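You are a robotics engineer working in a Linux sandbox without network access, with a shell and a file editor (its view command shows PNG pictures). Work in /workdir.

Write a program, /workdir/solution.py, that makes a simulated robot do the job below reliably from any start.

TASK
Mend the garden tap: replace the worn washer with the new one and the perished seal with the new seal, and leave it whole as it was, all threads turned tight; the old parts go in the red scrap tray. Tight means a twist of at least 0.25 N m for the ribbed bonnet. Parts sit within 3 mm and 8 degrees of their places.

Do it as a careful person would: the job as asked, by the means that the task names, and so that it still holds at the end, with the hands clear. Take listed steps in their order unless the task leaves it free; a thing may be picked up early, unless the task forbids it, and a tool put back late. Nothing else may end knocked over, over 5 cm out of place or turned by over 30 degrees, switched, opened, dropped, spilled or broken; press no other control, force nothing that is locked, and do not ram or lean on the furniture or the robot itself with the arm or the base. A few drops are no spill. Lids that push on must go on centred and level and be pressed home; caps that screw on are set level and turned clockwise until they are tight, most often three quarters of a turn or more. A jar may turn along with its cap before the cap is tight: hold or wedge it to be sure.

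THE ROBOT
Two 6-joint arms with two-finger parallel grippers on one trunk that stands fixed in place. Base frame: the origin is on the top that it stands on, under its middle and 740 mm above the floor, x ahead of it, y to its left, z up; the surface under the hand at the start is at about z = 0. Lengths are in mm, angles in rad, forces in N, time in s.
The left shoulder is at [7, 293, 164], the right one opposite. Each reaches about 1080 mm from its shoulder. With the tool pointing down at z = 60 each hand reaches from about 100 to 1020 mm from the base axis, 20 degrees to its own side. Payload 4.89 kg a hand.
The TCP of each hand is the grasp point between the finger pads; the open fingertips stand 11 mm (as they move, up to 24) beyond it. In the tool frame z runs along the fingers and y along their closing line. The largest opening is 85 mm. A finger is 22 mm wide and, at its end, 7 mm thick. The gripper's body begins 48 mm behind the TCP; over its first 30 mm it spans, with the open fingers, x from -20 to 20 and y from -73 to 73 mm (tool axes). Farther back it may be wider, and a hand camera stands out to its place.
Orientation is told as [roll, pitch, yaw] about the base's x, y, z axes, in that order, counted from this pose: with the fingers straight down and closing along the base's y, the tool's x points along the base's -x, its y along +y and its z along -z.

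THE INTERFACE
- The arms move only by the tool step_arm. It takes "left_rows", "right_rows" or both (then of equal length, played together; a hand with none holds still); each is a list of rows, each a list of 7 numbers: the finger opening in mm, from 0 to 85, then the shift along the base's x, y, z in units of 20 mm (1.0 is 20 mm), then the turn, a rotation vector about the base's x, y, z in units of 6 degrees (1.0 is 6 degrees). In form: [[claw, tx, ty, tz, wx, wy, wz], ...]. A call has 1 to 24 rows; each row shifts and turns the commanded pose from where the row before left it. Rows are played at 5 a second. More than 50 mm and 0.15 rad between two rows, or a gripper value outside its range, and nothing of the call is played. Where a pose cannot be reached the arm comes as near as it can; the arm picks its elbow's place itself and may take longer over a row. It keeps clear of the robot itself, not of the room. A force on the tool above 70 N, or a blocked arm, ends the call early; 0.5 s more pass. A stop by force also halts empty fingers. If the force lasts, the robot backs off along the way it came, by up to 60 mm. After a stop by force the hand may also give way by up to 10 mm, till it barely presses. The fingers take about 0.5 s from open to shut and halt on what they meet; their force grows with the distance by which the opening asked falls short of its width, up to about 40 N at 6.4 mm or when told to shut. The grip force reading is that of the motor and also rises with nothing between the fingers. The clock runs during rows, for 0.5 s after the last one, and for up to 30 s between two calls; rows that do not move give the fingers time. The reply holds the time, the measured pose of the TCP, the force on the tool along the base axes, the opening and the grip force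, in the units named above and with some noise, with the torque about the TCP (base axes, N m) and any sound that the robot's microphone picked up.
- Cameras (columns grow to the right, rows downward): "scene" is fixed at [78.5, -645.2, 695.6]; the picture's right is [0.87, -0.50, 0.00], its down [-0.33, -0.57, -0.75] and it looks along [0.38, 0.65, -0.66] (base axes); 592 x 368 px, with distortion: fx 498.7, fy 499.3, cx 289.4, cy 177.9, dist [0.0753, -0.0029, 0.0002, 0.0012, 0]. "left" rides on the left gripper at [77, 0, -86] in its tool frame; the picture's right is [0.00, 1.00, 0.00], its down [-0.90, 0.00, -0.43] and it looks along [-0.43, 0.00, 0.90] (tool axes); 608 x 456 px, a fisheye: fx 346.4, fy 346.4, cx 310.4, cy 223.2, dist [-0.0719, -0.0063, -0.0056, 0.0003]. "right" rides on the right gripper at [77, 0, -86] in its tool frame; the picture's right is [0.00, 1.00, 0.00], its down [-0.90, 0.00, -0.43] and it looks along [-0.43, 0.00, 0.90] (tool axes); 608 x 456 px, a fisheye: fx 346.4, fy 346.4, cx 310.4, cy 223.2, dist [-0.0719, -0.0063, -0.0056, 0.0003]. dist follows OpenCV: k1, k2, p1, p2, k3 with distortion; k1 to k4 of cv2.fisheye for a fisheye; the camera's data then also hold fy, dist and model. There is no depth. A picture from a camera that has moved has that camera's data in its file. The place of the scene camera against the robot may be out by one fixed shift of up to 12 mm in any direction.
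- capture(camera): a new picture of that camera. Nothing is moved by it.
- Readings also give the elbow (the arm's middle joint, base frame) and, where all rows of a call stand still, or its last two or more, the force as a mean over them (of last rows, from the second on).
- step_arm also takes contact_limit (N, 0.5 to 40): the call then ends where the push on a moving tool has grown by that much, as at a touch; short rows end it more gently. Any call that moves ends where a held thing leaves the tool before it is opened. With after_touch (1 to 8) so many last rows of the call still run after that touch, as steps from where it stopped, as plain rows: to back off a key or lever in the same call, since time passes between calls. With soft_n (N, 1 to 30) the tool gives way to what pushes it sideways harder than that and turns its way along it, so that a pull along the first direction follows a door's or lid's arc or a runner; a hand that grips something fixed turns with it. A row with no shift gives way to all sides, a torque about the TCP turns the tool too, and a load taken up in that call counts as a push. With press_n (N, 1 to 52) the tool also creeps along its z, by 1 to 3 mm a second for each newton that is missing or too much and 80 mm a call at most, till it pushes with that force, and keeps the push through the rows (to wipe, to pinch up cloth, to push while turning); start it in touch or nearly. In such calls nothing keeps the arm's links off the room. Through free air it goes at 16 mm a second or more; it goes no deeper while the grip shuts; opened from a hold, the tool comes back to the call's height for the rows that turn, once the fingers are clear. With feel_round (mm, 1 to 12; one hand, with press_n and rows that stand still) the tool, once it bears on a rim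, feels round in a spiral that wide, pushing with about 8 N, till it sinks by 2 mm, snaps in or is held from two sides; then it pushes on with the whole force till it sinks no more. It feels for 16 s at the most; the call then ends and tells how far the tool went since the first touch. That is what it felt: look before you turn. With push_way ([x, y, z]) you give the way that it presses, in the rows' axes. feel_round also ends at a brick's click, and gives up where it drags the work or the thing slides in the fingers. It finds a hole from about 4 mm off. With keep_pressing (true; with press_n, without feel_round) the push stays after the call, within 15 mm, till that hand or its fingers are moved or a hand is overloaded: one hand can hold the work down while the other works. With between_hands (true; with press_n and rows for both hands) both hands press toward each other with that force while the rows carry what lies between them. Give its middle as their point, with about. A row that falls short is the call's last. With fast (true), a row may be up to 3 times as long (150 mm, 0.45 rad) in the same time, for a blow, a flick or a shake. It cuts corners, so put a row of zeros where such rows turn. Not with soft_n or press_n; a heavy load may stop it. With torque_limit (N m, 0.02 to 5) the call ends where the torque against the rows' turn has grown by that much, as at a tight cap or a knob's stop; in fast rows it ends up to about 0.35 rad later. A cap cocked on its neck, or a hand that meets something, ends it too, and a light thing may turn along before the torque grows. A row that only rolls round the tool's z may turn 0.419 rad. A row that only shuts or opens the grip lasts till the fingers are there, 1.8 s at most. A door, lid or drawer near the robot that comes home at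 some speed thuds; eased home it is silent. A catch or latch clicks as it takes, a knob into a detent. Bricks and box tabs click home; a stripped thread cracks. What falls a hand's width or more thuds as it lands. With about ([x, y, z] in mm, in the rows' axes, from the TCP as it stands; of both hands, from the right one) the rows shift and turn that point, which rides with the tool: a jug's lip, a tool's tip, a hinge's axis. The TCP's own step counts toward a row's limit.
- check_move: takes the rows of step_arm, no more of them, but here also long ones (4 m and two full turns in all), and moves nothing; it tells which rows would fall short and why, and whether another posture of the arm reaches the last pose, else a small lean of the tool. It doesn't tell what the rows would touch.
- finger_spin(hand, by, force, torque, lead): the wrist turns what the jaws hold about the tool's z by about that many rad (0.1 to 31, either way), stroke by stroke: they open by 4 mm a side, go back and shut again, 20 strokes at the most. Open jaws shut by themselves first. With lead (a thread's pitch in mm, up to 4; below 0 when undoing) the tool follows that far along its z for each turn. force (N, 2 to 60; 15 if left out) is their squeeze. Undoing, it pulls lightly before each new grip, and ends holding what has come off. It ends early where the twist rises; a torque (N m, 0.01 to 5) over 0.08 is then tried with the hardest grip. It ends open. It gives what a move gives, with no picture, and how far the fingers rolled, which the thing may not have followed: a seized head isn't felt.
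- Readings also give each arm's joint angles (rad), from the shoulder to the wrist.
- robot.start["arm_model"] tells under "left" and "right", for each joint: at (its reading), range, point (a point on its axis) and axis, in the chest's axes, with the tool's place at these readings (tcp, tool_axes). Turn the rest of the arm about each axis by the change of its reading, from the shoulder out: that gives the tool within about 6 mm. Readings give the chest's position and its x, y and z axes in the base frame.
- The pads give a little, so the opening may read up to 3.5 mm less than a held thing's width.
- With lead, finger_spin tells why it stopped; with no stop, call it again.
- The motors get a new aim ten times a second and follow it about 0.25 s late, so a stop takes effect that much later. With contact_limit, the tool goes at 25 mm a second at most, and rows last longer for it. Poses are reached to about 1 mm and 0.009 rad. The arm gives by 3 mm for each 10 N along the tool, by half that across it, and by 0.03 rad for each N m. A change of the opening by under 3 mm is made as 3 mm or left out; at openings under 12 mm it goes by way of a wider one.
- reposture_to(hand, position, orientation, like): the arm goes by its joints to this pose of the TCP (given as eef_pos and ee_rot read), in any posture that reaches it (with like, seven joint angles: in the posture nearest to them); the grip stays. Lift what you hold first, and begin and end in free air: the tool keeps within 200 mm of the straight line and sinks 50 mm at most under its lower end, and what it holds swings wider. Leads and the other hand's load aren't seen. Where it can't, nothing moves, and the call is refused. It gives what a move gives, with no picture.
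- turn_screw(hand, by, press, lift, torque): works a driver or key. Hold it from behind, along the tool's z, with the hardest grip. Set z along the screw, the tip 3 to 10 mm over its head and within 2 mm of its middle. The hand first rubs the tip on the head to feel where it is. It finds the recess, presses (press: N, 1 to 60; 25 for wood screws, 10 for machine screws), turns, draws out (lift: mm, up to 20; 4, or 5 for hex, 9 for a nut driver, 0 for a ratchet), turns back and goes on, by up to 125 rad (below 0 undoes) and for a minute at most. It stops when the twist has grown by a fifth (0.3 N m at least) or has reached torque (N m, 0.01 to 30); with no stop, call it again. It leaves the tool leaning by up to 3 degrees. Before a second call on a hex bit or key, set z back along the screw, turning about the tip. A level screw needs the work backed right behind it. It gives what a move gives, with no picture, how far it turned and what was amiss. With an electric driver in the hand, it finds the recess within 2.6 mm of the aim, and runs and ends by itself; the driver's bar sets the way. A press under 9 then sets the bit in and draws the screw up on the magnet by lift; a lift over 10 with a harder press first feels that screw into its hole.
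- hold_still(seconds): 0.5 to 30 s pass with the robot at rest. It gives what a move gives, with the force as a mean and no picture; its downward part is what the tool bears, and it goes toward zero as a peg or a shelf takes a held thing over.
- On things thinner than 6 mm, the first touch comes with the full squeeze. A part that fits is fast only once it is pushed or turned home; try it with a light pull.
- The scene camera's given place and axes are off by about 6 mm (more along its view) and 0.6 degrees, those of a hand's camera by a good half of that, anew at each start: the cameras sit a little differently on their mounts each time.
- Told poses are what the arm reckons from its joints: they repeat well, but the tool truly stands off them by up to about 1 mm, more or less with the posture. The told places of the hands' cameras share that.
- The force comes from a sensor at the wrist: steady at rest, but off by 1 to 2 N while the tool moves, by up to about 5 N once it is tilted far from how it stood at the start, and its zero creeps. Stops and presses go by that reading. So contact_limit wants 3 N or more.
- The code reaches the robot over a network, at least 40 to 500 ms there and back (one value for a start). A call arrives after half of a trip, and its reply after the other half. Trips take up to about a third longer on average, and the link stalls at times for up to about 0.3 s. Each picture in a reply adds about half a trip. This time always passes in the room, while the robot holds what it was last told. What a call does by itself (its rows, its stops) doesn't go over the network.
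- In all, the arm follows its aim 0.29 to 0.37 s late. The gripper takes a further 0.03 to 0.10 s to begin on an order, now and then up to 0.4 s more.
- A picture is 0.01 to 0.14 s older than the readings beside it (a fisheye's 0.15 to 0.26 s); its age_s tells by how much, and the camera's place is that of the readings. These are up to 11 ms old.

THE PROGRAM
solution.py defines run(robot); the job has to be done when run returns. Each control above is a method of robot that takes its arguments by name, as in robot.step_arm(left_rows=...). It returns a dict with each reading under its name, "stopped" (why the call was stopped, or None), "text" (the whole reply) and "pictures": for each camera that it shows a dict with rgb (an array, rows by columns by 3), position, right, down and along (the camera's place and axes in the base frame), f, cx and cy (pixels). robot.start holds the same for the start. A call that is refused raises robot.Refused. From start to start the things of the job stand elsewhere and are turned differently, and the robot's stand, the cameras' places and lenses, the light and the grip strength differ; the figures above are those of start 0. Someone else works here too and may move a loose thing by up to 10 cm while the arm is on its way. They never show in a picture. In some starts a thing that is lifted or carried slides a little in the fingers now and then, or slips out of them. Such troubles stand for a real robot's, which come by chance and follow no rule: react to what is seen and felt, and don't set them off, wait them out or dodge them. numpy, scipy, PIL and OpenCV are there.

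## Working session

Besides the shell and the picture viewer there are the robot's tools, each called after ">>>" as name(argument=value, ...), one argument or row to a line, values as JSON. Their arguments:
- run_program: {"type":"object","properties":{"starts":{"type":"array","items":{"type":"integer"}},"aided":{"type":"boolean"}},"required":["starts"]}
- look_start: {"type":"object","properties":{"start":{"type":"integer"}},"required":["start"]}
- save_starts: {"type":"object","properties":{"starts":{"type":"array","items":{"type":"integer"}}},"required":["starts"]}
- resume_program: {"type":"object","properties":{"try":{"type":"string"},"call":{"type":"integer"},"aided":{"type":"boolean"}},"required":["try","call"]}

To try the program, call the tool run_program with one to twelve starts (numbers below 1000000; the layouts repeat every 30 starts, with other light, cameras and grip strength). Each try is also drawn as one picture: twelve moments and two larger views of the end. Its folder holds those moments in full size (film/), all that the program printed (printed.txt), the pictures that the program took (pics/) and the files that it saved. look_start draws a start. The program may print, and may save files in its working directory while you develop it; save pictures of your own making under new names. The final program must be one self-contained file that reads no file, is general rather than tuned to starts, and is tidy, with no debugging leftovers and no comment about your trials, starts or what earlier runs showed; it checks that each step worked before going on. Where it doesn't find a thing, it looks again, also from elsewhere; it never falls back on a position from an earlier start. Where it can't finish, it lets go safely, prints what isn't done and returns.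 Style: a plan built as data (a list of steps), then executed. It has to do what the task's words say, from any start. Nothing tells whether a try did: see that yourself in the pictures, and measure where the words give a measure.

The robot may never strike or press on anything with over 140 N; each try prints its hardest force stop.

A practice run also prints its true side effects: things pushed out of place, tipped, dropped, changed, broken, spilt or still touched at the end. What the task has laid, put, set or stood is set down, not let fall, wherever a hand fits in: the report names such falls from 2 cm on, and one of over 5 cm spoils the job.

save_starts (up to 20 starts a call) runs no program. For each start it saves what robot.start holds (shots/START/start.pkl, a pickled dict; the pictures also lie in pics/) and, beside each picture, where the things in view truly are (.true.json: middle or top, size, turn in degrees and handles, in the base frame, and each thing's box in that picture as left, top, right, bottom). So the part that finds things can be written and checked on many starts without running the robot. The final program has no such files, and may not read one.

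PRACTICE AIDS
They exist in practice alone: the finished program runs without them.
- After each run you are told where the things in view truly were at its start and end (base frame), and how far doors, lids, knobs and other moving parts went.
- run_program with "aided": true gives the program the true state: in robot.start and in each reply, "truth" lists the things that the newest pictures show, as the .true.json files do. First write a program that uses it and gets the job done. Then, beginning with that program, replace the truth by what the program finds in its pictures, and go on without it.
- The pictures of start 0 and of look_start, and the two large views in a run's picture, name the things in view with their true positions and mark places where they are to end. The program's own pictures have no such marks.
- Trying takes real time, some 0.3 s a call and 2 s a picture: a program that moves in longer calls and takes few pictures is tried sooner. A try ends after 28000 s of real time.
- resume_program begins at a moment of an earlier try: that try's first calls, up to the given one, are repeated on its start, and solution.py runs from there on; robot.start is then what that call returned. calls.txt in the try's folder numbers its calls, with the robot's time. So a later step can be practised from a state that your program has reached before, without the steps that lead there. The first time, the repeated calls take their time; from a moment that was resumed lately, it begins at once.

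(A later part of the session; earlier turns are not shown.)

```bash
cd /workdir && cat src/b_view.py
```

```text
# ------------------------------------------------------------------------------------- vision

class View:
    """One picture of the hand's camera, balanced so that the bench is neutral grey."""

    def __init__(self, picture, mount, fingers=()):
        self.picture, self.fingers = picture, fingers
        self.lens = (np.array([picture["f"], picture["fy"]]), np.array([picture["cx"], picture["cy"]]))
        self.remount(mount)
        raw = cv2.GaussianBlur(picture["rgb"].astype(np.float32), (0, 0), 0.7)
        top, low = raw.max(axis=2), raw.min(axis=2)
        plain = (top > 0.5 * np.percentile(top, 80)) & (top - low < 0.3 * top) & (top < 250)
        plain[:len(plain) // 8] = plain[-len(plain) // 3:] = False
        self.rgb = raw / np.median(raw[plain] if plain.any() else raw.reshape(-1, 3), axis=0)
        self.light = self.rgb.max(axis=2)
        self.masks = {}

    def remount(self, mount):
        """Applies a correction of the camera's mount: a shift and a turn in its own axes."""
        told = np.array([self.picture[key] for key in ("right", "down", "along")], float).T
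        self.origin = np.array(self.picture["position"]) + told @ mount[:3]
        self.axes = told @ Rotation.from_rotvec(mount[3:]).as_matrix()

    def bend(self, angle):
        return angle * np.polyval([*self.picture["dist"][::-1], 1.0], angle * angle)

    def project(self, points):
        local = (np.asarray(points, float) - self.origin) @ self.axes
        side = np.maximum(np.hypot(local[..., 0], local[..., 1]), 1e-9)
        angle = np.arctan2(side, local[..., 2])
        bent = np.where(angle < 1.2, self.bend(angle), angle)
        return local[..., :2] * (bent / side)[..., None] * self.lens[0] + self.lens[1]

    def on_level(self, pixels, z):
        """The points at height z that these pixels show."""
        flat = (np.asarray(pixels, float) - self.lens[1]) / self.lens[0]
        bent = np.maximum(np.linalg.norm(flat, axis=-1, keepdims=True), 1e-9)
        angles = np.linspace(0, 1.2, 400)
        angle = np.interp(bent, self.bend(angles), angles)
        rays = np.concatenate([flat / bent * np.sin(angle), np.cos(angle)], axis=-1) @ self.axes.T
        return self.origin + rays * (z - self.origin[2]) / np.minimum(rays[..., 2:], -1e-3)

    def shows(self, colour, points):
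        """Which of the points fall on this colour."""
        pixels = self.project(points)
        return ndimage.map_coordinates(np.uint8(self.mask(colour)), [pixels[..., 1], pixels[..., 0]], order=0) > 0

    def blobs(self, colour):
        """The outlines of this colour's patches."""
        joined = cv2.morphologyEx(np.uint8(self.mask(colour)), cv2.MORPH_CLOSE, np.ones((3, 3)))
        outlines = cv2.findContours(joined, cv2.RETR_EXTERNAL, cv2.CHAIN_APPROX_NONE)[0]
        return [outline[:, 0] for outline in outlines if len(outline) > 16]

    def mask(self, colour):
        if colour not in self.masks:
            self.masks[colour] = self.classify(colour)
        return self.masks[colour]

    def classify(self, colour):
        """The pixels that are red, blue, green, brass, dark, dull (a thin warm-grey thing) or bare bench."""
        red, green, blue = np.moveaxis(self.rgb, 2, 0)
        scale = self.light + 0.15
        redness = (red - green - 0.8 * np.maximum(green - blue, 0)) / scale
        if colour == "red":
            return redness > 0.17
        if colour == "blue":
            return (blue - green) / scale > 0.13
        if colour == "green":
            return ((green - red) / scale > 0.06) & (green > blue)
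        if colour == "brass":
            around = cv2.medianBlur(np.uint8(np.clip(self.light * 100, 0, 255)), 61) / 100
            glare = (self.light > 1.2 * np.maximum(around, 0.8)) & (red > 1.02 * blue)
            yellow = (red + green) / 2 - blue > 0.2 * scale
            return (ndimage.binary_fill_holes(yellow) & (self.light > 1.0) | yellow | glare) & (redness < 0.17)
        if colour == "dark":
            return self.light < 0.4
        if colour == "dull":
            vivid = ((red + green) / 2 - blue > 0.24 * scale) | (redness > 0.2)
            around = cv2.medianBlur(np.uint8(np.clip(np.where(vivid, 2.5, self.light) * 100, 0, 255)), 41) / 100
            return ~vivid & (red - blue > 0.04 * scale) & (self.light < 0.88 * around)
        plain = self.light - self.rgb.min(axis=2) < 0.2 * scale
        edges = ndimage.gaussian_gradient_magnitude(np.log(scale), 1.2) > 0.022
        regions, _ = ndimage.label(~grow(edges | ~plain | (self.light < 0.22), 5))
        sizes = np.bincount(regions.ravel())
        return grow((sizes > 0.04 * regions.size)[regions] & (regions > 0), 6)


class Lathe:
    """A turned part, given by its outline: (radius, height over its foot)."""

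    def __init__(self, colour, outline):
        self.colour, self.outline = colour, np.array(outline, float)
        self.radius, self.height = self.outline.max(axis=0)

    def pieces(self, foot, axis, eye):
        """Point sets whose convex hulls make up the part."""
        rim = leaning(lean_of(axis)).apply([unit(a) for a in np.arange(32) * np.pi / 16])
        circles = foot + self.outline[:, None, :1] * rim + self.outline[:, None, 1:] * axis
        return np.concatenate([circles[:-1], circles[1:]], axis=1)


class Ring:
    """A round seal; its foot is its centre."""

    def __init__(self, colour, radius=16.8, cord=2.2):
        self.colour, self.middle, self.cord = colour, radius, cord
        self.radius, self.height = radius + cord, 0.0

    def pieces(self, foot, axis, eye):
        line = foot + self.middle * leaning(lean_of(axis)).apply([unit(a) for a in np.arange(25) * np.pi / 12])
        sight = (eye - foot) / np.linalg.norm(eye - foot)
        disc = self.cord * leaning(lean_of(sight)).apply([unit(a) for a in np.arange(12) * np.pi / 6])
        circles = line[:, None] + disc
        return np.concatenate([circles[:-1], circles[1:]], axis=1)


def draw(view, pieces, box):
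    """How much of each pixel in the box the pieces cover."""
    left, top, right, bottom = box
    fine = np.zeros((3 * (bottom - top), 3 * (right - left)), np.uint8)
    for piece in pieces:
        corners = ((view.project(piece) - [left, top]) * 3 + 1) * 16
        cv2.fillConvexPoly(fine, cv2.convexHull(np.int32(np.round(corners))), 255, shift=4)
    return cv2.resize(fine, (right - left, bottom - top), interpolation=cv2.INTER_AREA) / np.float32(255)


def grow(mask, pixels):
    return cv2.dilate(np.uint8(mask), cv2.getStructuringElement(cv2.MORPH_ELLIPSE, (2 * pixels + 1,) * 2)) > 0


class Window:
    """The piece of a view round a shape: its pixels of the shape's colour, and those that tell anything."""

    def __init__(self, view, shape, foot, axis, hidden, margin):
        self.view, self.shape = view, shape
        pixels = view.project(shape.pieces(foot, axis, view.origin)).reshape(-1, 2)
        low = np.maximum(pixels.min(axis=0) - margin, 0).astype(int)
        high = np.minimum(pixels.max(axis=0) + margin, view.light.shape[::-1]).astype(int)
        self.box, self.usable = (*low, *high), bool(np.all(high - low >= 2 * margin))
        if self.usable:
            inside = np.s_[low[1]:high[1], low[0]:high[0]]
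            unknown = grow(view.mask("dark")[inside], 1) | (draw(view, [*view.fingers, *hidden], self.box) > 0)
            if shape.colour == "brass":
                unknown |= view.mask("red")[inside]
            self.colour = view.mask(shape.colour)[inside]
            self.known = self.colour | ~unknown

    def cover(self, foot, axis):
        return draw(self.view, self.shape.pieces(foot, axis, self.view.origin), self.box)

    def terms(self, here, nudged, blur):
        """Blurred images: the change with each nudge, the change with a swelling, and the misfit."""
        cover = self.cover(*here)
        foreign = self.colour & ~grow(cover > 0.5, int(3 * blur + 2))
        weight = self.known & ~grow(foreign, int(3 * blur + 3))
        images = [self.cover(*ahead) - self.cover(*back) for ahead, back in nudged]
        images += [cv2.dilate(cover, cv2.getStructuringElement(cv2.MORPH_ELLIPSE, (3, 3))) - cover, self.colour - cover]
        return np.array([cv2.GaussianBlur(image * weight, (0, 0), blur).ravel() for image in images], float)

    def tally(self, foot, axis):
        inside = self.cover(foot, axis) > 0.5
        band = grow(inside, 7) & ~grow(inside, 3) & self.known
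        shown = inside & self.known
        return [np.sum(pixels) for pixels in (inside, shown, shown & grow(self.colour, 1), band, band & ~self.colour)]


class Fit:
    """The pose in which a shape covers the pixels of its colour best, in one view or several.

    The shape may move along `shifts` and turn about `tilts`; `hidden` are pieces that may cover it.
    seen: the share of it that can show; score: the share of that which has its colour;
    alone: the share of its surroundings which has not."""

    def __init__(self, views, shape, foot, axis=UP, shifts=LEVEL, tilts=(), hidden=(), blurs=(3.0, 1.2)):
        self.views, self.shape, self.shifts, self.tilts = views, shape, shifts, tilts
        self.foot, self.axis = np.array(foot, float), np.array(axis, float)
        windows = [Window(view, shape, self.foot, self.axis, hidden, 9 + 4 * blurs[0]) for view in views]
        windows = [window for window in windows if window.usable]
        if windows and len(shifts) + len(tilts):
            for blur in blurs:
                self.descend(windows, blur)
        inside, shown, coloured, band, clear = sum((np.array(w.tally(self.foot, self.axis)) for w in windows), np.zeros(5))
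        self.seen, self.alone = shown / max(inside, 1), clear / max(band, 1)
        self.score = coloured / shown if self.seen > 0.2 else 0.0

    def moved(self, step):
        """Foot and axis after a step, all of whose numbers are in mm."""
        half = self.shape.height / 2
        turn = sum((s * t for s, t in zip(step[len(self.shifts):], self.tilts)), np.zeros(3))
        axis = Rotation.from_rotvec(turn / max(half, self.shape.radius)).apply(self.axis)
        return self.foot + half * (self.axis - axis) + sum(s * d for s, d in zip(step, self.shifts)), axis

    def descend(self, windows, blur):
        """Gauss-Newton steps; one more unknown takes up the swelling of blurred colour."""
        count = len(self.shifts) + len(self.tilts)
        pixel = np.linalg.norm(self.foot - self.views[0].origin) / self.views[0].lens[0][0]
        for _ in range(12):
            nudged = [(self.moved(nudge), self.moved(-nudge)) for nudge in np.eye(count) * pixel / 2]
            terms = np.hstack([window.terms((self.foot, self.axis), nudged, blur) for window in windows])
            normal = terms[:-1] @ terms[:-1].T
            damping = 3e-4 * np.trace(normal) / count + 0.02
            step = np.linalg.solve(normal + damping * np.eye(count + 1), terms[:-1] @ terms[-1])[:count]
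            step *= min(1.0, 3 * blur / max(np.abs(step).max(), 1e-9))
            self.foot, self.axis = self.moved(step * pixel)
            if np.abs(step).max() < 0.04 * blur:
                break

    @property
    def middle(self):
        return self.foot + self.axis * self.shape.height / 2

    @property
    def tilt(self):
        return np.linalg.norm(lean_of(self.axis))

    @property
    def merit(self):
        return self.score * self.alone


def candidates(view, shape, z):
    """Fits of the shape, standing at height z, to each patch of its colour and about its size."""
    fits = []
    for outline in view.blobs(shape.colour):
        foot = at(view.on_level(outline.mean(axis=0), z + shape.height / 3), z)
        model = view.project(shape.pieces(foot, UP, view.origin)).reshape(-1, 2)
        areas = [cv2.contourArea(cv2.convexHull(np.float32(points))) for points in (outline, model)]
        if 0.55 * areas[1] < areas[0] < 1.3 * areas[1] + 1.5 * len(outline) and apart(foot, view.origin) < 500:
            fit = Fit([view], shape, foot)
            if fit.score > 0.88 and fit.alone > 0.85 and fit.seen > 0.7:
                fits.append(fit)
    return fits


def agreed(fits, within):
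    """The place that most views agree on; printed look-alikes shift from view to view."""
    groups = [[other for other in fits if apart(other.foot, fit.foot) < within] for fit in fits]
    best = max(groups, key=lambda group: sum(fit.merit - 0.6 for fit in group), default=[])
    return np.median([fit.foot for fit in best], axis=0) if len(best) >= 2 else None


def board_heading(views, centre, ends, half_width):
    """The direction of a wooden board that runs between two distances from the centre."""
    def outline(margin):
        along = np.linspace(ends[0] - margin, ends[1] + margin, 25)
        across = np.linspace(-half_width - margin, half_width + margin, 12)
        return np.array([(a, b) for a in along for b in across[[0, -1]]] + [(a, b) for a in along[[0, -1]] for b in across])

    angles, scores = np.radians(np.arange(-180, 180)), 0.0
    frames = np.array([[unit(a), unit(a + np.pi / 2)] for a in angles])
    for view in views:
        for margin in (-5, -3, -1, 1, 3, 5):
            scores = scores - np.sign(margin) * view.shows("brass", centre + outline(margin) @ frames).mean(axis=1)
    return angles[np.argmax(ndimage.gaussian_filter1d(scores, 2, mode="wrap"))]


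def tray_in(view):
    """The middle of the red tray and the direction of its long side, if all of it shows."""
    for outline in view.blobs("red"):
        rim = np.float32(view.on_level(outline, TRAY_RIM - 3)[:, :2])
        middle, sides, angle = cv2.minAreaRect(rim)
        if np.allclose(sorted(sides), [92, 132], atol=11) and cv2.contourArea(rim) > 0.85 * np.prod(sides):
            return at(middle, TRAY_FLOOR), np.radians(angle + 90 * (sides[0] < sides[1]))
    return None


def calibrate(fits, mount):
    """The camera's mount and the place of a part that was fitted in several views."""
    pixels = [fit.views[0].project(fit.middle) for fit in fits]
    z = fits[0].middle[2]

    def misfit(values):
        errors = [values[:3] / 3.0, values[3:6] / 0.006]
        for fit, pixel in zip(fits, pixels):
            fit.views[0].remount(values[:6])
            errors.append((fit.views[0].project(at(values[6:], z)) - pixel) / 0.4)
        return np.concatenate(errors)

    guess = np.concatenate([mount, np.median([fit.foot[:2] for fit in fits], axis=0)])
    best = least_squares(misfit, guess, x_scale=[1, 1, 1, 0.003, 0.003, 0.003, 1, 1], loss="soft_l1", f_scale=2.0).x
    misfit(best)
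    return best[:6], at(best[6:], 0.0)
```

```bash
cd /workdir && cat src/c_parts.py src/d_bench.py
```

```text
# -------------------------------------------------------------------------------------- parts

TRAY_RIM, TRAY_FLOOR = 22.0, 4.0
BOBBIN_PLATE, BOBBIN_SEAT, BOBBIN_TOP = 8.0, 21.0, 22.0
TAP_BOARD, SEAL_SEAT, NECK_RIM = 10.0, 90.0, 102.0
LEAD = 2.0 / (2 * np.pi)
FLAT = np.pi / 6
NECK = Lathe("brass", [(14, NECK_RIM - 4), (14, NECK_RIM), (4.5, NECK_RIM), (4.5, NECK_RIM + 20)])
WASHER_OUTLINE = [(9.5, 3), (9.5, 7), (4, 7), (4, 33)]


class Part:
    """A loose part of the tap: how it is held, and where it is.

    grip: the TCP's height over its foot; width and opening: the jaws on it and round it;
    seat: its foot's height in the tap; place: "tap", "hand", "bench", "tray" or "lost"."""

    def __init__(self, name, shape, grip, width, opening, seat, place):
        self.name, self.shape, self.seat, self.place = name, shape, seat, place
        self.grip, self.width, self.opening = grip, width, opening
        self.foot, self.axis, self.twist = None, UP, 0.0


def tap_parts():
    wheel = Lathe("blue", [(9, 0), (9, 7.5), (20.3, 7.5), (20.3, 20), (17.5, 22.5)])
    bonnet = Lathe("brass", [(19, 0), (19, 14), (17, 15), (12, 22), (12, 37)])
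    spindle = Lathe("brass", [(10, 0), (10, 8), (6.5, 8), (6.5, 43), (5, 43), (5, 60)])
    parts = [Part("handwheel", wheel, 22.7, 40.5, 60, 140.5, "tap"),
             Part("bonnet", bonnet, 24.6, 38.0, 56, 92.4, "tap"),
             Part("spindle", spindle, 55.5, 12.5, 32, 94.5, "tap"),
             Part("worn washer", Lathe("green", WASHER_OUTLINE), 44.5, 7.9, 24, 88.0, "tap"),
             Part("new washer", Lathe("brass", WASHER_OUTLINE), 44.5, 7.9, 24, 88.0, "lost"),
             Part("old seal", Ring("dull"), 22.0, 7.9, 18, SEAL_SEAT, "tap"),
             Part("new seal", Ring("red"), 22.0, 7.9, 18, SEAL_SEAT, "lost")]
    return {part.name: part for part in parts}


# -------------------------------------------------------------------------------------- bench

CELL = 4.0
GRID = np.stack(np.meshgrid(np.arange(0, 680, CELL), np.arange(-560, 480, CELL), [0.0], indexing="ij"), axis=-1)[:, :, 0]
VANTAGES = [((330, -190), 0.0), ((190, -170), 0.0), ((200, 130), 0.0), ((330, 110), 0.0)]
MORE_VANTAGES = [((300, -60), 3.0), ((320, -330), 0.0), ((260, -160), -1.6), ((280, 60), 1.6), ((450, -40), 0.0)]
OVERHEAD = 330.0


def sample(chart, points):
    cells = (np.asarray(points)[..., :2] - GRID[0, 0, :2]) / CELL
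    return ndimage.map_coordinates(chart, np.moveaxis(np.atleast_2d(cells), -1, 0), order=1, mode="nearest")


def hand_balls(opening):
    """Spheres (x, y, z, radius) round the upright hand, from its TCP; the camera is at -x."""
    half = opening / 2
    finger = [(0, half + 4, 10 - fingertip(opening), 10), (0, half + 7, 5, 13), (0, half + 18, 30, 15), (0, half / 2 + 36, 60, 19)]
    body = [(0, 0, 75, 35), (0, 0, 125, 45), (-45, 0, 105, 25), (-77, 0, 98, 28)]
    return np.array(finger + [(x, -y, z, radius) for x, y, z, radius in finger] + body, float)


class Bench:
    """What is known of the bench, and the careful moves over it."""

    def __init__(self, robot):
        self.robot = robot
        self.hand = Hand(robot, "right")
        self.base = at(robot.start["arm_model"]["right"]["point"][0], 0.0)
        self.parts = tap_parts()
        self.mount = np.zeros(6)
        self.tap = self.heading = self.tray = self.tray_way = self.bobbin = None
        self.free = self.room = None
        self.held = self.held_foot = self.held_axis = None
        self.bad_spots = []

    # -- reach and clearance

    def mid_yaw(self, point):
        """The yaw in the middle of the wrist's range over this point."""
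        return bearing(point - self.base) - np.arcsin(min(127.0 / apart(point, self.base), 0.9))

    def yaws(self, point, first=0.0, every=np.pi / 12):
        """The yaws that the wrist has over a point, out of those that are so far apart."""
        yaws = first + every * np.arange(-40, 41)
        return yaws[np.abs(yaws - self.mid_yaw(point)) < 2.85]

    def lean_at(self, point):
        """Close to the arm's base the wrist has to lean outwards."""
        return tipped(unit(bearing(point - self.base)), np.clip((248.0 - apart(point, self.base)) / 242.0, 0.0, 0.6))

    def tap_top(self):
        tops = [part.seat + part.shape.height for part in self.parts.values() if part.place == "tap"]
        return max(NECK_RIM + 6, *tops, 0.0)

    def cruise(self):
        """The height at which fingers and load pass over the tap."""
        return self.tap_top() + 22.0 + max(26.0, self.held.grip + 4 if self.held else 0.0)

    def obstacles(self, but):
        balls = [(*at(self.tap, z), 22) for z in np.arange(20, self.tap_top() - 15, 12)]
        balls += [(*at(self.tap + d * unit(self.heading), z), 18) for d in range(-55, 111, 15) for z in (30, 68)]
        along, across = unit(self.tray_way), unit(self.tray_way + np.pi / 2)
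        rim = [(a, b) for a in np.linspace(-64, 64, 14) for b in (-44, 44)] + [(a, b) for a in (-64, 64) for b in range(-40, 41, 10)]
        balls += [(*at(self.tray + a * along + b * across, TRAY_RIM - 5), 5) for a, b in rim]
        if self.parts["new seal"] is not but and (but is None or but.foot is None or apart(but.foot, self.bobbin) > 20):
            balls.append((*at(self.bobbin, -12), 40))
        for part in self.parts.values():
            if part is not but and part.place in ("bench", "tray"):
                balls += [(*(part.foot + part.axis * up), part.shape.radius) for up in np.arange(-10, part.shape.height, 15)[1:]]
        return np.array(balls, float)

    def choose(self, options, opening, but=None):
        """Of (penalty, pose) pairs, the pose in reach that keeps the hand clearest of everything."""
        balls, obstacles = hand_balls(opening), self.obstacles(but)

        def cost(option):
            centres = option[1][:3] + turn_of(option[1]).apply(balls[:, :3])
            gaps = np.linalg.norm(centres[:, None] - obstacles[:, :3], axis=2) - obstacles[:, 3]
            gaps = np.minimum(gaps.min(axis=1), sample(self.room, centres) + 0.25 * centres[:, 2]) - balls[:, 3]
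            return option[0] + np.sum(np.maximum(16.0 - gaps, 0.0) ** 2)

        for _, goal in sorted(options, key=cost)[:14]:
            if self.hand.reaches(*self.route(goal), shifted(goal, -6 * UP)):
                return goal
        raise Trouble("no pose for this is in reach")

    def route(self, goal):
        """Waypoints: up, across and down, and over the top of anything tall on the way."""
        start = self.hand.aim
        if apart(goal, start) < 15 and np.abs(goal[3:] - start[3:]).max() < 0.3:
            return [goal]
        height = self.cruise()
        if self.room is not None:
            room = sample(self.room, np.linspace(start, goal, 30))
            height = OVERHEAD if room.min() < min(30.0, room[0] - 5, room[-1] - 5) else height
        corners = [at_height(end, height) for end in (start, goal) if end[2] < height - 1]
        return corners + [goal]

    def go(self, goal, rest=1):
        poses = [self.hand.aim]
        for corner in self.route(goal):
            only_rolls = np.abs(np.delete(corner - poses[-1], 3) * [1, 1, 1, 100, 100]).max() < 0.8
            poses += line(poses[-1], corner, swing=0.39 if only_rolls else 0.14)
        arrived = self.hand.play(poses[1:] + [goal] * rest, free=True)
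        self.check_hold()
        if not arrived and (self.hand.stopped or np.linalg.norm(self.hand.point - goal[:3]) > 3):
            raise Trouble("the arm did not get there")

    def align(self, goal):
        """Goes to a pose and takes out what is left of the arm's own error."""
        self.go(goal)
        for _ in range(2):
            if apart(self.hand.point, goal) > 0.45:
                self.hand.aim[:2] = self.hand.point[:2]
                self.hand.move(goal, rest=1)

    def descend(self, goal, limit=3.0, slow=12.0):
        """Comes down to a pose, slowly at the end; tells whether it met something on the way."""
        way = goal[:3] - self.hand.aim[:3]
        near = shifted(goal, -way * min(1.0, slow / max(np.linalg.norm(way), 1e-6)))
        self.hand.play(line(self.hand.aim, near, step=5.0) + line(near, goal, step=1.5), contact_limit=limit)
        self.check_hold()
        return bool(self.hand.stopped)

    def rise(self):
        if self.hand.aim[2] < self.cruise():
            self.go(at_height(self.hand.aim, self.cruise()), rest=0)

    # -- looking

    def look(self):
        return View(self.hand.picture(), self.mount, self.hand.fingers())

    def views_from(self, vantages):
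        """Goes to one high place after another and yields what is seen there."""
        self.hand.opening = self.hand.opening if self.held else 85.0
        for point, yaw in vantages:
            try:
                self.go(pose(at(point, OVERHEAD), yaw))
            except Trouble:
                continue
            yield self.look()

    def on_bench(self, fits):
        """Drops the fits that lie in the leaflet or the robot."""
        return [fit for fit in fits if sample(self.room, fit.foot)[0] > 0]

    def chart(self, views):
        """Maps how far each point of the bench is from anything (free) and from anything tall (room)."""
        bare = np.any([view.shows("bare", GRID) for view in views], axis=0)
        self.free = CELL * ndimage.distance_transform_edt(bare)
        along = (GRID - self.tap) @ unit(self.heading)
        board = (np.abs(along - 32) < 115) & (np.abs((GRID - self.tap) @ unit(self.heading + np.pi / 2)) < 55)
        islands, _ = ndimage.label(ndimage.binary_opening(~bare & ~board, iterations=2, border_value=1))
        coast = np.unique([*islands[0], *islands[-1], *islands[:, 0], *islands[:, -1]])
        self.room = CELL * ndimage.distance_transform_edt(~np.isin(islands, coast[coast > 0]))

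    def floor_at(self, point):
        """The height of what a thing rests on at this point."""
        def within(middle, way, reach):
            return np.all(np.abs(np.array([unit(way), unit(way + np.pi / 2)]) @ (point - middle)) < reach)

        if apart(point, self.bobbin) < 12:
            return BOBBIN_TOP
        if within(self.tray, self.tray_way, (63, 43)):
            return TRAY_FLOOR
        return TAP_BOARD if within(self.tap + 32 * unit(self.heading), self.heading, (98, 38)) else 0.0

    def sight(self, view, part):
        """Looks for a loose part in a view, first where it was; notes where it is."""
        if part.place != "lost":
            fit = Fit([view], part.shape, part.foot, blurs=(5.0, 2.5, 1.2))
            if fit.score > 0.9 and fit.alone > 0.7 and fit.seen > 0.5:
                part.foot = fit.foot
                return True
        others = [other.foot for other in self.parts.values() if other is not part and other.place in ("bench", "tray")]
        fits = [fit for fit in self.on_bench(candidates(view, part.shape, 0.0))
                if apart(fit.foot, self.tap) > 30 and all(apart(fit.foot, foot) > 12 for foot in others)]
        if fits:
            fit = max(fits, key=lambda fit: fit.merit - apart(fit.foot, part.foot) / 1000)
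            part.foot, part.axis, part.place = at(fit.foot, self.floor_at(fit.foot)), UP, "bench"
        return bool(fits)

    def search(self, part):
        part.place = "lost"
        near = part.foot + max(0.0, 290 - apart(part.foot, self.base)) * unit(bearing(part.foot - self.base))
        for view in self.views_from([(near, 0.0)] + VANTAGES + MORE_VANTAGES):
            if self.sight(view, part):
                return
        raise Trouble(f"the {part.name} is not to be seen")

    # -- holding

    def grasp(self, part, foot, axis=UP):
        """Shuts the jaws on a part that stands so; tells whether it is in them."""
        hand = self.hand
        hand.grip(0.0)
        if abs(hand.width - part.width) > 2.2:
            hand.grip(part.opening)
            return False
        self.held, part.place = part, "hand"
        self.held_foot, self.held_axis = hand.turn.inv().apply([foot - hand.point, axis])
        if isinstance(part.shape, Lathe):
            self.held_foot[1] = self.held_axis[1] = 0.0
            self.held_axis /= np.linalg.norm(self.held_axis)
        part.twist -= hand.pose[3]
        return True

    def in_hand(self):
        """Where the held part's foot is, and its axis."""
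        foot, axis = self.hand.turn.apply([self.held_foot, self.held_axis])
        return self.hand.point + foot, axis

    def carrying(self, foot, yaw, axis=UP):
        """The hand's pose that puts the held part there."""
        level = Rotation.from_rotvec(UP * yaw)
        turn = Rotation.align_vectors([axis], [level.apply(self.held_axis)])[0] * level
        return pose_from(foot - turn.apply(self.held_foot), turn, yaw)

    def check_hold(self):
        part = self.held
        if part and (self.hand.width < part.width - 4 or "left the tool" in self.hand.text):
            self.hand.grip(0.0)
            if self.hand.width < part.width - 4:
                self.held, part.foot, part.place = None, at(self.hand.point, 0.0), "lost"
                raise Trouble(f"the {part.name} slipped out of the fingers")

    def release(self, place, opening=None):
        """Lets go of the held part and lifts the fingers clear of it."""
        part = self.held
        part.foot, part.axis, part.place = self.in_hand()[0], UP, place
        part.foot[2] = part.seat if place == "tap" else self.floor_at(part.foot)
        part.twist += self.hand.pose[3]
        self.held = None
        self.hand.grip(opening or part.opening)
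        self.hand.lift(max(part.foot[2] + part.shape.height + 32 - self.hand.aim[2], 20.0), step=10.0)

    def inspect(self):
        """Looks at the held part; tells how far it is from where it was gripped."""
        foot, axis = self.in_hand()
        across, closing, along = self.hand.turn.as_matrix().T
        view = self.look()
        fit = Fit([view], self.held.shape, foot, axis, shifts=(across,), tilts=(closing,))
        self.note = (self.hand.turn.inv().apply(fit.foot - foot), self.hand.turn.inv().apply(fit.axis - axis), fit.score, fit.seen)
        return view, self.note

    def astride(self, part, yaw):
        """The pose for gripping a part that stands on the bench."""
        lean = self.lean_at(part.foot)
        return pose(part.foot + (part.grip - 20) * UP + 20 * lean, yaw, lean)

    def fetch(self, part):
        """Picks a part up from wherever it stands."""
        for _ in range(5):
            if part.place == "lost":
                self.search(part)
            lean = self.lean_at(part.foot)
            options = [(5 * abs(wrap(yaw - part.twist - self.heading + np.pi, np.pi)) + 2 * abs(yaw)
                        + 4000 * (lean @ unit(yaw + np.pi / 2)) ** 2, self.astride(part, yaw)) for yaw in self.yaws(part.foot)]
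            self.hand.opening = part.opening
            goal, expected = self.choose(options, part.opening, part), part.foot
            self.go(at_height(goal, part.foot[2] + max(part.shape.height + 62, 105)))
            if not self.sight(self.look(), part):
                part.place = "lost"
            elif apart(part.foot, expected) < 10:
                goal = self.astride(part, goal[3])
                self.align(at_height(goal, part.foot[2] + part.shape.height + 36))
                if not self.descend(goal, limit=4.0, slow=4.0) and self.grasp(part, part.foot):
                    return
                self.rise()
        raise Trouble(f"the {part.name} could not be picked up")

    def free_spot(self):
        """A bare place near the tap with room for the hand all round."""
        def lack(have, want):
            return 10 * np.maximum(want - have, 0.0)

        def away(point):
            return np.linalg.norm(GRID - at(point, 0.0), axis=2)

        cost = away(self.tap) + lack(self.free, 52) + lack(self.room, 80) + lack(away(self.base), 290) + lack(GRID[..., 0], 120)
        taken = [part.foot for part in self.parts.values() if part.place == "bench"] + self.bad_spots
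        for point, distance in [(foot, 85) for foot in taken] + [(self.bobbin, 110), (self.tray, 125), (self.tap, 105)]:
            cost += lack(away(point), distance)
        return GRID[np.unravel_index(np.argmin(cost), cost.shape)].copy()

    def over(self, spot):
        """Carries the held part over a spot; gives the pose that sets it down there."""
        options = [(5 * abs(yaw), self.carrying(spot, yaw, self.lean_at(spot))) for yaw in self.yaws(spot)]
        goal = self.choose(options, self.held.opening, self.held)
        self.go(at_height(goal, self.cruise()))
        return goal

    def set_down(self, goal, place):
        self.go(shifted(goal, 22 * UP), rest=0)
        if not self.descend(shifted(goal, -7 * UP)):
            raise Trouble(f"the {self.held.name} met nothing to stand on")
        self.release(place)

    def put_aside(self):
        """Stands the held part on a bare spot of the bench."""
        for _ in range(4):
            spot = self.free_spot()
            goal = self.over(spot)
            view, _ = self.inspect()
            patch = spot + np.array([radius * unit(angle) for radius in range(4, 40, 6) for angle in np.arange(0, 6.2, 0.3)])
            if np.mean(np.any([view.shows(colour, patch) for colour in ("brass", "red", "blue", "green")], axis=0)) < 0.03:
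                return self.set_down(goal, "bench")
            self.bad_spots.append(spot)
        raise Trouble("no bare spot was found")

    def over_tray(self, offset):
        """Carries the held part over the tray, looks where that is now, and gives the pose to set it down."""
        for _ in range(3):
            goal = self.over(self.tray + offset * unit(self.tray_way))
            found = tray_in(self.inspect()[0])
            for view in () if found else self.views_from([(self.tray, 0.0)] + VANTAGES + MORE_VANTAGES):
                found = tray_in(view)
                if found:
                    break
            if not found:
                break
            moved = apart(found[0], self.tray)
            self.tray, self.tray_way = found[0], self.tray_way + wrap(found[1] - self.tray_way, np.pi)
            if moved < 5:
                return goal
        raise Trouble("the scrap tray is not to be seen")
```

```bash
cd /workdir && cat src/e_repair.py
```

```text
# ------------------------------------------------------------------------------------- repair

class Repair(Bench):
    """The steps of the job. Each looks at how things stand first, so it can be run again."""

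    def __init__(self, robot):
        super().__init__(robot)
        self.home = self.across = self.flats = self.high = self.wall_yaw = 0.0

    def stow_left_arm(self):
        left = Hand(self.robot, "left")
        left.move(at_height(left.aim, max(left.aim[2], 480.0)))
        left.move(pose((500, 300, 600), 0.0))
        left.move(pose((530, 290, 780), 0.0, tipped(-AHEAD, 1.4)))
        if left.point[2] < 600:
            raise Trouble("the left arm is still in the way")

    def survey(self):
        """Finds the tap, learns how the camera sits by looking at it from all sides, and finds the rest."""
        wheel, washer, seal = (self.parts[name] for name in ("handwheel", "new washer", "new seal"))
        views, foot = [], None
        for view in self.views_from(VANTAGES + MORE_VANTAGES):
            views.append(view)
            if len(views) >= len(VANTAGES):
                foot = agreed([fit for seen in views for fit in candidates(seen, wheel.shape, wheel.seat)], 16)
                if foot is not None:
                    break
        if foot is None:
            raise Trouble("the tap is not to be seen")
        for height, yaw in [(300, 0.0), (205, 0.0), (205, -1.57), (205, 1.57), (205, 3.14), (300, 3.14)]:
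            self.go(pose(at(foot, height), yaw))
            views.append(self.look())
        for blurs in [(7.0, 3.0, 1.2), (1.2,)]:
            fits = [Fit([view], wheel.shape, foot, blurs=blurs) for view in views]
            fits = [fit for fit in fits if fit.merit > 0.85 and fit.seen > 0.85]
            if len(fits) < 5:
                raise Trouble("the handwheel does not show clearly")
            self.mount, self.tap = calibrate(fits, self.mount)
            foot = at(self.tap, wheel.seat)
            for view in views:
                view.remount(self.mount)
        self.heading = board_heading(views, at(self.tap, TAP_BOARD), (-65, 130), 37)
        self.home = wrap(self.heading - np.pi / 2, np.pi)
        self.across = self.home - np.pi / 2
        self.chart(views)
        more = self.views_from(MORE_VANTAGES)
        while True:
            trays = [found for found in map(tray_in, views) if found]
            washer.foot = agreed(self.on_bench(fit for view in views for fit in candidates(view, washer.shape, 0.0)), 6)
            seal.foot = agreed(self.on_bench(fit for view in views for fit in candidates(view, seal.shape, BOBBIN_SEAT)), 6)
            if trays and washer.foot is not None and seal.foot is not None:
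                break
            views.append(next(more, None))
            if views[-1] is None:
                raise Trouble("the tray, the new washer or the new seal is not to be seen")
        (self.tray, self.tray_way), self.bobbin = trays[-1], seal.foot
        washer.place = seal.place = "bench"

    # -- stripping the tap

    def grasp_in_tap(self, part, yaw):
        foot = at(self.tap, part.seat)
        goal = pose(foot + part.grip * UP, yaw)
        self.hand.opening = part.opening
        self.align(at_height(goal, self.tap_top() + 32))
        if self.descend(goal, limit=5.0, slow=2.0) or not self.grasp(part, foot):
            raise Trouble(f"the {part.name} could not be gripped")

    def draw_out(self, part, height, step):
        self.hand.lift(height, step)
        self.check_hold()
        if self.hand.force[2] < -8:
            self.release("tap")
            raise Trouble(f"the {part.name} does not come off")

    def take_off(self, name):
        """Pulls a part straight up off the tap and stands it on the bench."""
        part = self.parts[name]
        if part.place == "tap":
            self.grasp_in_tap(part, self.across)
            self.draw_out(part, 21.0, 3.0)
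            self.put_aside()
        if part.place == "lost":
            self.search(part)

    def stroke(self):
        """The two ends of the longest turn that the wrist can make on the bonnet."""
        bonnet = self.parts["bonnet"]
        middle, point = self.mid_yaw(self.tap), at(self.tap, bonnet.seat + bonnet.grip)
        for low, high in [(-2.65, 2.55), (0.0, 2.55), (-2.65, -1.3), (1.0, 2.55)]:
            ends = [pose(point, middle + angle) for angle in np.linspace(low, high, 12)]
            if self.hand.reaches(*self.route(ends[0]), *ends[1:]):
                return middle + low, middle + high
        raise Trouble("the wrist has no room to turn the bonnet")

    def unscrew_bonnet(self):
        bonnet, hand = self.parts["bonnet"], self.hand
        if bonnet.place == "tap":
            low, high = self.stroke()
            self.grasp_in_tap(bonnet, low)
            z, turned = hand.aim[2], 0.0
            while True:
                idle = hand.force[2]
                hand.lift(1.5)
                hand.roll(high - low, LEAD * (high - low), rest=2)
                z, turned = z + LEAD * (high - low), turned + high - low
                if turned > 15 and hand.force[2] > idle - 3.5:
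                    hand.lift(4.0, rest=2)
                    if hand.force[2] > idle - 6.0:
                        break
                hand.grip(bonnet.opening - 6, rows=1)
                hand.move(pose(at(self.tap, z), hand.aim[3]))
                if turned > 50:
                    self.release("tap")
                    raise Trouble("the bonnet does not come off")
                hand.roll(low - hand.aim[3])
                hand.grip(0.0, rows=1)
            self.draw_out(bonnet, self.tap_top() + bonnet.grip + 6 - hand.aim[2], 10.0)
            self.put_aside()
        if bonnet.place == "lost":
            self.search(bonnet)

    def take_worn_washer(self):
        washer = self.parts["worn washer"]
        if washer.place == "tap":
            self.grasp_in_tap(washer, self.across)
            self.draw_out(washer, 21.0, 7.0)
        else:
            self.fetch(washer)

    def scrap_worn_washer(self):
        washer = self.parts["worn washer"]
        if washer.place != "tray":
            self.take_worn_washer()
            self.set_down(self.over_tray(30.0), "tray")
            self.go(at_height(self.hand.aim, 120.0))
            if not self.sight(self.look(), washer) or self.floor_at(washer.foot) != TRAY_FLOOR:
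                raise Trouble("the worn washer does not show in the tray")
            washer.place = "tray"

    # -- seals: they can only be held by their wall once one side stands proud of the post they are on

    def grasp_wall(self, seal, centre, axis, outward, yaw, reach):
        """Feels for the top with one finger inside the ring, and shuts on its wall."""
        lean = self.lean_at(centre)
        tip = centre + reach * unit(outward)
        goal = pose(tip + fingertip(seal.opening) * lean, yaw, lean)
        self.hand.opening = seal.opening
        self.align(shifted(goal, 20 * UP))
        if not self.descend(shifted(goal, -9 * UP), slow=20.0):
            return False
        self.hand.lift(0.5)
        if not self.grasp(seal, centre, axis):
            return False
        self.held_foot[1] = np.sign(self.held_foot[1]) * (seal.shape.middle - 2.2)
        self.draw_out(seal, 25.0, 5.0)
        return True

    def raise_old_seal(self):
        """Lifts the seal from outside with the fingertips and leaves it aslant on the neck's rim."""
        hand, over = self.hand, pose(at(self.tap, 0.0), self.across)
        hand.opening = 31.0
        self.align(at_height(over, 130.0))
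        if not self.descend(at_height(over, 110.0), limit=8.0, slow=20.0):
            return
        level = np.clip(hand.point[2] - 114.9, -1.0, 1.0)
        hand.opening = 46.0
        hand.move(at_height(over, 120.0), rest=1)
        self.align(at_height(over, 109.8 + level))
        hand.grip(33.0, rows=3)
        centre, low, hang = at(self.tap, 100.5 + level), unit(self.heading), 19.8
        hand.move(at_height(hand.aim, centre[2] + hang), step=3.0)
        drift = at(hand.aim[:3] - self.tap, 0.0)
        slants = [(share, tipped(low, np.radians(25) * share)) for share in np.linspace(0, 1, 7)[1:]]
        hand.play([pose(centre + drift + 2.4 * share ** 2 * low + hang * axis, self.across, axis) for share, axis in slants])
        hand.lift(-1.5, rest=1)
        hand.grip(44.0)
        hand.lift(30.0)

    def scrap_old_seal(self):
        seal = self.parts["old seal"]
        for _ in range(6):
            if seal.place == "hand":
                break
            seal.place = "tap"
            seal.foot, seal.axis = at(self.tap, SEAL_SEAT), UP
            self.raise_old_seal()
            seal.foot, seal.axis = at(self.tap + 2 * unit(self.heading), 98.0), tipped(unit(self.heading), 0.46)
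            try:
                self.seal_on_neck(seal)
            except Trouble:
                pass
            seal.place = "tap"
            high = self.heading + np.pi + FLAT / 2
            yaw = self.home + wrap(high - np.pi / 2 - self.home, np.pi)
            self.grasp_wall(seal, at(self.tap, NECK_RIM - 2), tipped(unit(self.heading), 0.44), high, yaw, 10.5)
            self.rise()
        if seal.place == "hand":
            self.held_foot[2] = -26.0
            self.held_axis = UP
            self.set_down(self.over_tray(-24.0), "tray")
            self.go(at_height(self.hand.aim, 100.0))
            self.seen_in_tray(seal)
        if seal.place != "tray":
            raise Trouble("the old seal is not in the tray")

    def seen_in_tray(self, seal):
        fits = [Fit([self.look()], seal.shape, seal.foot + 2 * UP, blurs=(8.0, 4.0, 1.5))]
        return fits[0]

    def find_bobbin(self):
        """Looks at the new seal from close above; gives its fit and the bobbin plate's direction."""
        seal = self.parts["new seal"]
        for _ in range(4):
            lean = self.lean_at(seal.foot)
            options = [(5 * abs(yaw), pose(at(seal.foot, 100.0) + 40 * lean, yaw, lean)) for yaw in self.yaws(seal.foot)]
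            self.hand.opening = self.hand.opening if self.held else 46.0
            self.go(at_height(self.choose(options, 46.0, seal), max(140.0, self.cruise() if self.held else 0.0)))
            view = self.look()
            fit = Fit([view], seal.shape, seal.foot, seal.axis, tilts=LEVEL, blurs=(6.0, 3.0, 1.5))
            if fit.merit > 0.8 and fit.seen > 0.5:
                seal.foot, seal.axis, self.bobbin = fit.foot, fit.axis, fit.foot
                return fit, board_heading([view], at(fit.foot, BOBBIN_PLATE), (-30, 30), 30)
            for view in self.views_from([(seal.foot, 0.0)] + VANTAGES + MORE_VANTAGES):
                fits = self.on_bench(candidates(view, seal.shape, BOBBIN_SEAT))
                if fits:
                    seal.foot = max(fits, key=lambda fit: fit.merit).foot
                    break
        raise Trouble("the new seal is not to be seen")

    def raise_new_seal(self):
        """Leaves the new seal aslant on its bobbin; the worn washer stands in it meanwhile, so it cannot fall off."""
        seal, washer, hand = self.parts["new seal"], self.parts["worn washer"], self.hand
        if washer.place != "bench" or apart(washer.foot, self.bobbin) > 6:
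            self.take_worn_washer()
            _, self.flats = self.find_bobbin()
            self.set_down(self.over(at(self.bobbin, BOBBIN_TOP)), "bench")
        lean, outward = self.lean_at(self.bobbin), bearing(self.bobbin - self.base)
        options = [(5 * abs(yaw) + 4000 * (lean @ unit(yaw + np.pi / 2)) ** 2, pose(at(self.bobbin, BOBBIN_SEAT) + 17 * lean, yaw, lean))
                   for yaw in self.yaws(self.bobbin, self.flats, FLAT)]
        hand.opening = 46.0
        goal = self.choose(options, 46.0, seal)
        highs = [goal[3] + turn + skew for turn in (0, np.pi) for skew in (-FLAT / 2, FLAT / 2)]
        options = [(3 * abs(yaw) + 100 * lean[:2] @ -unit(high)[:2] + index * 1e-3,
                    pose(at(self.bobbin, BOBBIN_TOP) + 11 * unit(high) + 24 * lean, yaw, lean))
                   for index, high in enumerate(highs) for yaw in self.yaws(self.bobbin, high + np.pi / 2, np.pi)]
        wall = self.choose(options, 18.0, seal)
        self.high, self.wall_yaw = bearing(wall[:3] - 24 * lean - self.bobbin), wall[3]
        self.align(shifted(goal, 45 * UP))
        if self.descend(goal, limit=4.0, slow=2.0):
            raise Trouble("the fingers do not get down beside the new seal")
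        hand.grip(33.0, rows=3)
        hand.lift(4.5, step=2.0)
        hand.move(shifted(hand.aim, -4 * unit(self.high)), step=2.0, rest=1)
        hand.grip(44.0)
        hand.lift(45.0, step=15.0)
        seal.foot, seal.axis = at(self.bobbin - 3 * unit(self.high), BOBBIN_SEAT + 1.3), tipped(-unit(self.high), 0.16)

    def take_new_seal(self):
        seal = self.parts["new seal"]
        for _ in range(4):
            fit, _ = self.find_bobbin()
            if fit.tilt > 0.06 and self.grasp_wall(seal, fit.foot, fit.axis, self.high, self.wall_yaw, 14.0):
                return
            seal.foot, seal.axis = at(seal.foot, BOBBIN_SEAT), UP
            if self.find_bobbin()[0].tilt < 0.07:
                self.raise_new_seal()
                self.scrap_worn_washer()
        raise Trouble("the new seal could not be picked up")

    def hang_new_seal(self):
        """Hooks the seal's far side over the neck and lets go of it."""
        seal, hand = self.parts["new seal"], self.hand
        if seal.place == "tap":
            return
        self.take_new_seal()
        far = unit(self.home + np.pi / 2) * np.sign(self.held_foot[1])
        slant = tipped(far, np.radians(20))
        self.go(self.carrying(at(self.tap + 2.5 * far, 130.0), self.home, slant))
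        foot, axis = self.in_hand()
        fit = Fit([self.look()], seal.shape, foot, axis, shifts=hand.turn.as_matrix().T[:2], tilts=LEVEL, blurs=(6.0, 3.0, 1.5))
        if fit.merit < 0.75:
            raise Trouble("the new seal does not show in the fingers")
        self.held_foot, self.held_axis = hand.turn.inv().apply([fit.foot - hand.point, fit.axis])
        goal = self.carrying(at(self.tap + 2.5 * far, 112.0), self.home, slant)
        self.align(goal)
        self.descend(shifted(goal, -16 * UP), slow=16.0)
        hand.move(shifted(hand.aim, -far), rest=1)
        self.release("tap", opening=13.0)
        seal.foot, seal.axis = at(self.tap + far, 98.0), tipped(far, np.radians(26))
        self.seal_on_neck(seal)

    def seal_on_neck(self, seal):
        """Looks at a seal on the tap from two sides; gives its fit."""
        views = []
        self.hand.opening = 46.0
        for yaw in sorted([self.home, self.across], key=lambda yaw: abs(yaw - self.hand.aim[3])):
            self.go(pose(at(self.tap, 165.0), yaw))
            views.append(self.look())
        guesses = [(seal.foot, seal.axis), (at(self.tap, SEAL_SEAT), UP), (at(self.tap, NECK_RIM + 2), UP)]
        guesses += [(at(self.tap, 97.0), tipped(unit(angle), 0.4)) for angle in np.arange(4) * np.pi / 2]
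        fits = []
        for foot, axis in guesses:
            fits.append(Fit(views, seal.shape, foot, axis, (*LEVEL, UP), LEVEL, NECK.pieces(self.tap, UP, None), (5.0, 2.5, 1.5)))
            if fits[-1].merit > 0.95:
                break
        fit = max(fits, key=lambda fit: fit.merit)
        if fit.merit < 0.7 or apart(fit.foot, self.tap) > 9:
            seal.place = "lost"
            raise Trouble("the new seal is not on the neck")
        seal.foot, seal.axis = fit.foot, fit.axis
        return fit

    def seat_new_seal(self):
        """Takes the slanting seal from outside, levels it round the neck and lets it down on its seat."""
        hand = self.hand
        for _ in range(6):
            fit = self.seal_on_neck(self.parts["new seal"])
            if fit.foot[2] < SEAL_SEAT + 1.6 and fit.tilt < 0.08:
                return
            if fit.foot[2] < SEAL_SEAT + 4.5:
                hand.opening = 31.0
                self.align(pose(at(self.tap, 130.0), bearing(fit.axis) + np.pi / 2 + np.pi * round((self.home - bearing(fit.axis) - np.pi / 2) / np.pi)))
                self.descend(at_height(hand.aim, 110.0), limit=8.0, slow=20.0)
                continue
            yaw = self.across + wrap(bearing(fit.axis) - self.across, np.pi) * (fit.tilt > 0.1)
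            yaw += np.pi * (yaw < self.mid_yaw(self.tap) - 2.7)
            self.go(pose(fit.foot + 55 * fit.axis, yaw, fit.axis))
            self.align(pose(fit.foot + 16 * fit.axis, yaw, fit.axis))
            hand.grip(33.0, rows=3)
            poses = []
            for share in np.linspace(0, 1, 7):
                axis = leaning(lean_of(fit.axis) * (1 - share)).apply(UP)
                centre = at(self.tap + (fit.foot - self.tap) * (1 - share) ** 2, fit.foot[2] + 1 + 2 * share)
                poses.append(pose(centre + 16 * axis, yaw, axis))
            hand.play(poses + poses[-1:])
            hand.touches(at_height(hand.aim, 109.5), limit=5.0)
            hand.grip(44.0)
            hand.lift(40.0, step=15.0)
        raise Trouble("the new seal does not lie flat on its seat")

    # -- closing the tap

    def offer(self, part, yaw, rest, slack):
        """Lowers a part into the tap until it rests with its foot at about this height."""
        self.fetch(part)
        entry = max(self.tap_top() + 6, rest + 20)
        self.go(self.carrying(at(self.tap, self.cruise() - part.grip), yaw() if callable(yaw) else yaw))
        self.inspect()
        yaw = self.hand.aim[3]
        for shift in [np.zeros(3)] + [1.3 * unit(angle) for angle in (0.0, 3.14, 1.57, 4.71)]:
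            self.align(self.carrying(at(self.tap + shift, entry), yaw))
            met = self.descend(self.carrying(at(self.tap + shift, rest - 7), yaw), limit=4.0)
            height = self.in_hand()[0][2]
            if met and height < rest + slack:
                return
            entry = height + 5
        raise Trouble(f"the {part.name} does not go into its place")

    def as_it_was(self, part):
        """The yaw that turns the held part as it sat in the tap."""
        middle = self.mid_yaw(self.tap)
        return np.clip(middle + wrap(-part.twist - middle), middle - 2.9, middle + 2.9)

    def drop_in(self, name):
        part = self.parts[name]
        if part.place != "tap":
            self.offer(part, self.home if name == "new washer" else lambda: self.as_it_was(part), part.seat, 2.5)
            self.release("tap")

    def screw_on_bonnet(self):
        bonnet, hand = self.parts["bonnet"], self.hand
        low, high = self.stroke()
        seated = bonnet.seat + bonnet.grip
        self.offer(bonnet, high, bonnet.seat + 7.5, 3.0)
        hand.lift(-1.0)
        for _ in range(int(45 / (high - low)) + 1):
            swing = 0.39 if hand.aim[2] > seated + 1.8 else 0.22
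            if not hand.roll(low - hand.aim[3], LEAD * (low - hand.aim[3]), swing, rest=1, torque_limit=0.12):
                break
            hand.grip(bonnet.opening - 6, rows=1)
            hand.roll(high - low)
            hand.grip(0.0, rows=1)
        height = hand.point[2]
        hand.grip(bonnet.opening - 6, rows=1)
        hand.move(pose(at(self.tap, seated), hand.aim[3]))
        hand.roll(max(low + 1.5 - hand.aim[3], 0.01))
        hand.grip(0.0)
        idle, twists = hand.torque[2], []
        while len(twists) < 25 and sum(twist > TIGHT for twist in twists) < 2:
            hand.roll(-0.05)
            twists.append(hand.torque[2])
        self.release("tap")
        if max(twists) < TIGHT or height > seated + 2.5:
            raise Trouble("the bonnet is not down and tight")

    def press_on_handwheel(self):
        wheel, hand = self.parts["handwheel"], self.hand
        if wheel.place != "tap":
            self.offer(wheel, lambda: self.as_it_was(wheel), wheel.seat + 1.5, 13.0)
            while "snap" not in hand.text and hand.force[2] < 28 and hand.aim[2] > wheel.seat + wheel.grip - 14:
                hand.lift(-2.5, rest=1)
            snapped = "snap" in hand.text
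            hand.move(at_height(hand.aim, hand.point[2]))
            self.release("tap")
            if snapped:
                return
        hand.opening = 10.0
        top = pose(at(self.tap, wheel.seat + wheel.shape.height + fingertip(10.0)), self.across)
        self.align(shifted(top, 18 * UP))
        self.descend(shifted(top, -4 * UP), limit=5.0)
        while "snap" not in hand.text and hand.force[2] < 52 and hand.aim[2] > top[2] - 24:
            hand.lift(-2.5, rest=1)
        snapped = "snap" in hand.text
        self.rise()
        if not snapped:
            raise Trouble("the handwheel did not snap on")

    def stand_clear(self):
        self.rise()
        self.hand.opening = 85.0
        self.go(pose(at(self.tap, 260.0), self.home))
        self.look()

    def recover(self):
        """After a step went wrong: stands anything held on the bench and lifts the hand clear."""
        if self.tap is not None:
            self.rise()
            if self.held:
                self.put_aside()


# --------------------------------------------------------------------------------------- plan

TIGHT = 0.42
TRIES = 3
PLAN = [
    ("move the left arm out of the way", Repair.stow_left_arm),
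    ("find the tap, the tray and the new parts", Repair.survey),
    ("pull off the handwheel", Repair.take_off, "handwheel"),
    ("unscrew the bonnet", Repair.unscrew_bonnet),
    ("lift out the spindle", Repair.take_off, "spindle"),
    ("take out the worn washer and ease the new seal up on its bobbin", Repair.raise_new_seal),
    ("put the worn washer in the scrap tray", Repair.scrap_worn_washer),
    ("put the perished seal in the scrap tray", Repair.scrap_old_seal),
    ("hang the new seal on the neck", Repair.hang_new_seal),
    ("put in the new washer", Repair.drop_in, "new washer"),
    ("lay the new seal on its seat", Repair.seat_new_seal),
    ("put the spindle back", Repair.drop_in, "spindle"),
    ("screw the bonnet on tight", Repair.screw_on_bonnet),
    ("press the handwheel on", Repair.press_on_handwheel),
    ("take the hand clear", Repair.stand_clear),
]


def attempt(robot, action, *arguments):
    """Runs an action; gives what went wrong, or None."""
    try:
        action(*arguments)
    except (Trouble, robot.Refused) as trouble:
        return str(trouble)
    return None


def run(robot):
    repair = Repair(robot)
    for index, (title, action, *arguments) in enumerate(PLAN):
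        for _ in range(TRIES):
            trouble = attempt(robot, action, repair, *arguments)
            if trouble is None:
                break
            print(f"{title}: {trouble}")
            attempt(robot, repair.recover)
        else:
            attempt(robot, repair.rise)
            print("Not done:", "; ".join(step[0] for step in PLAN[index:]))
            return
    print("The tap is mended.")
```

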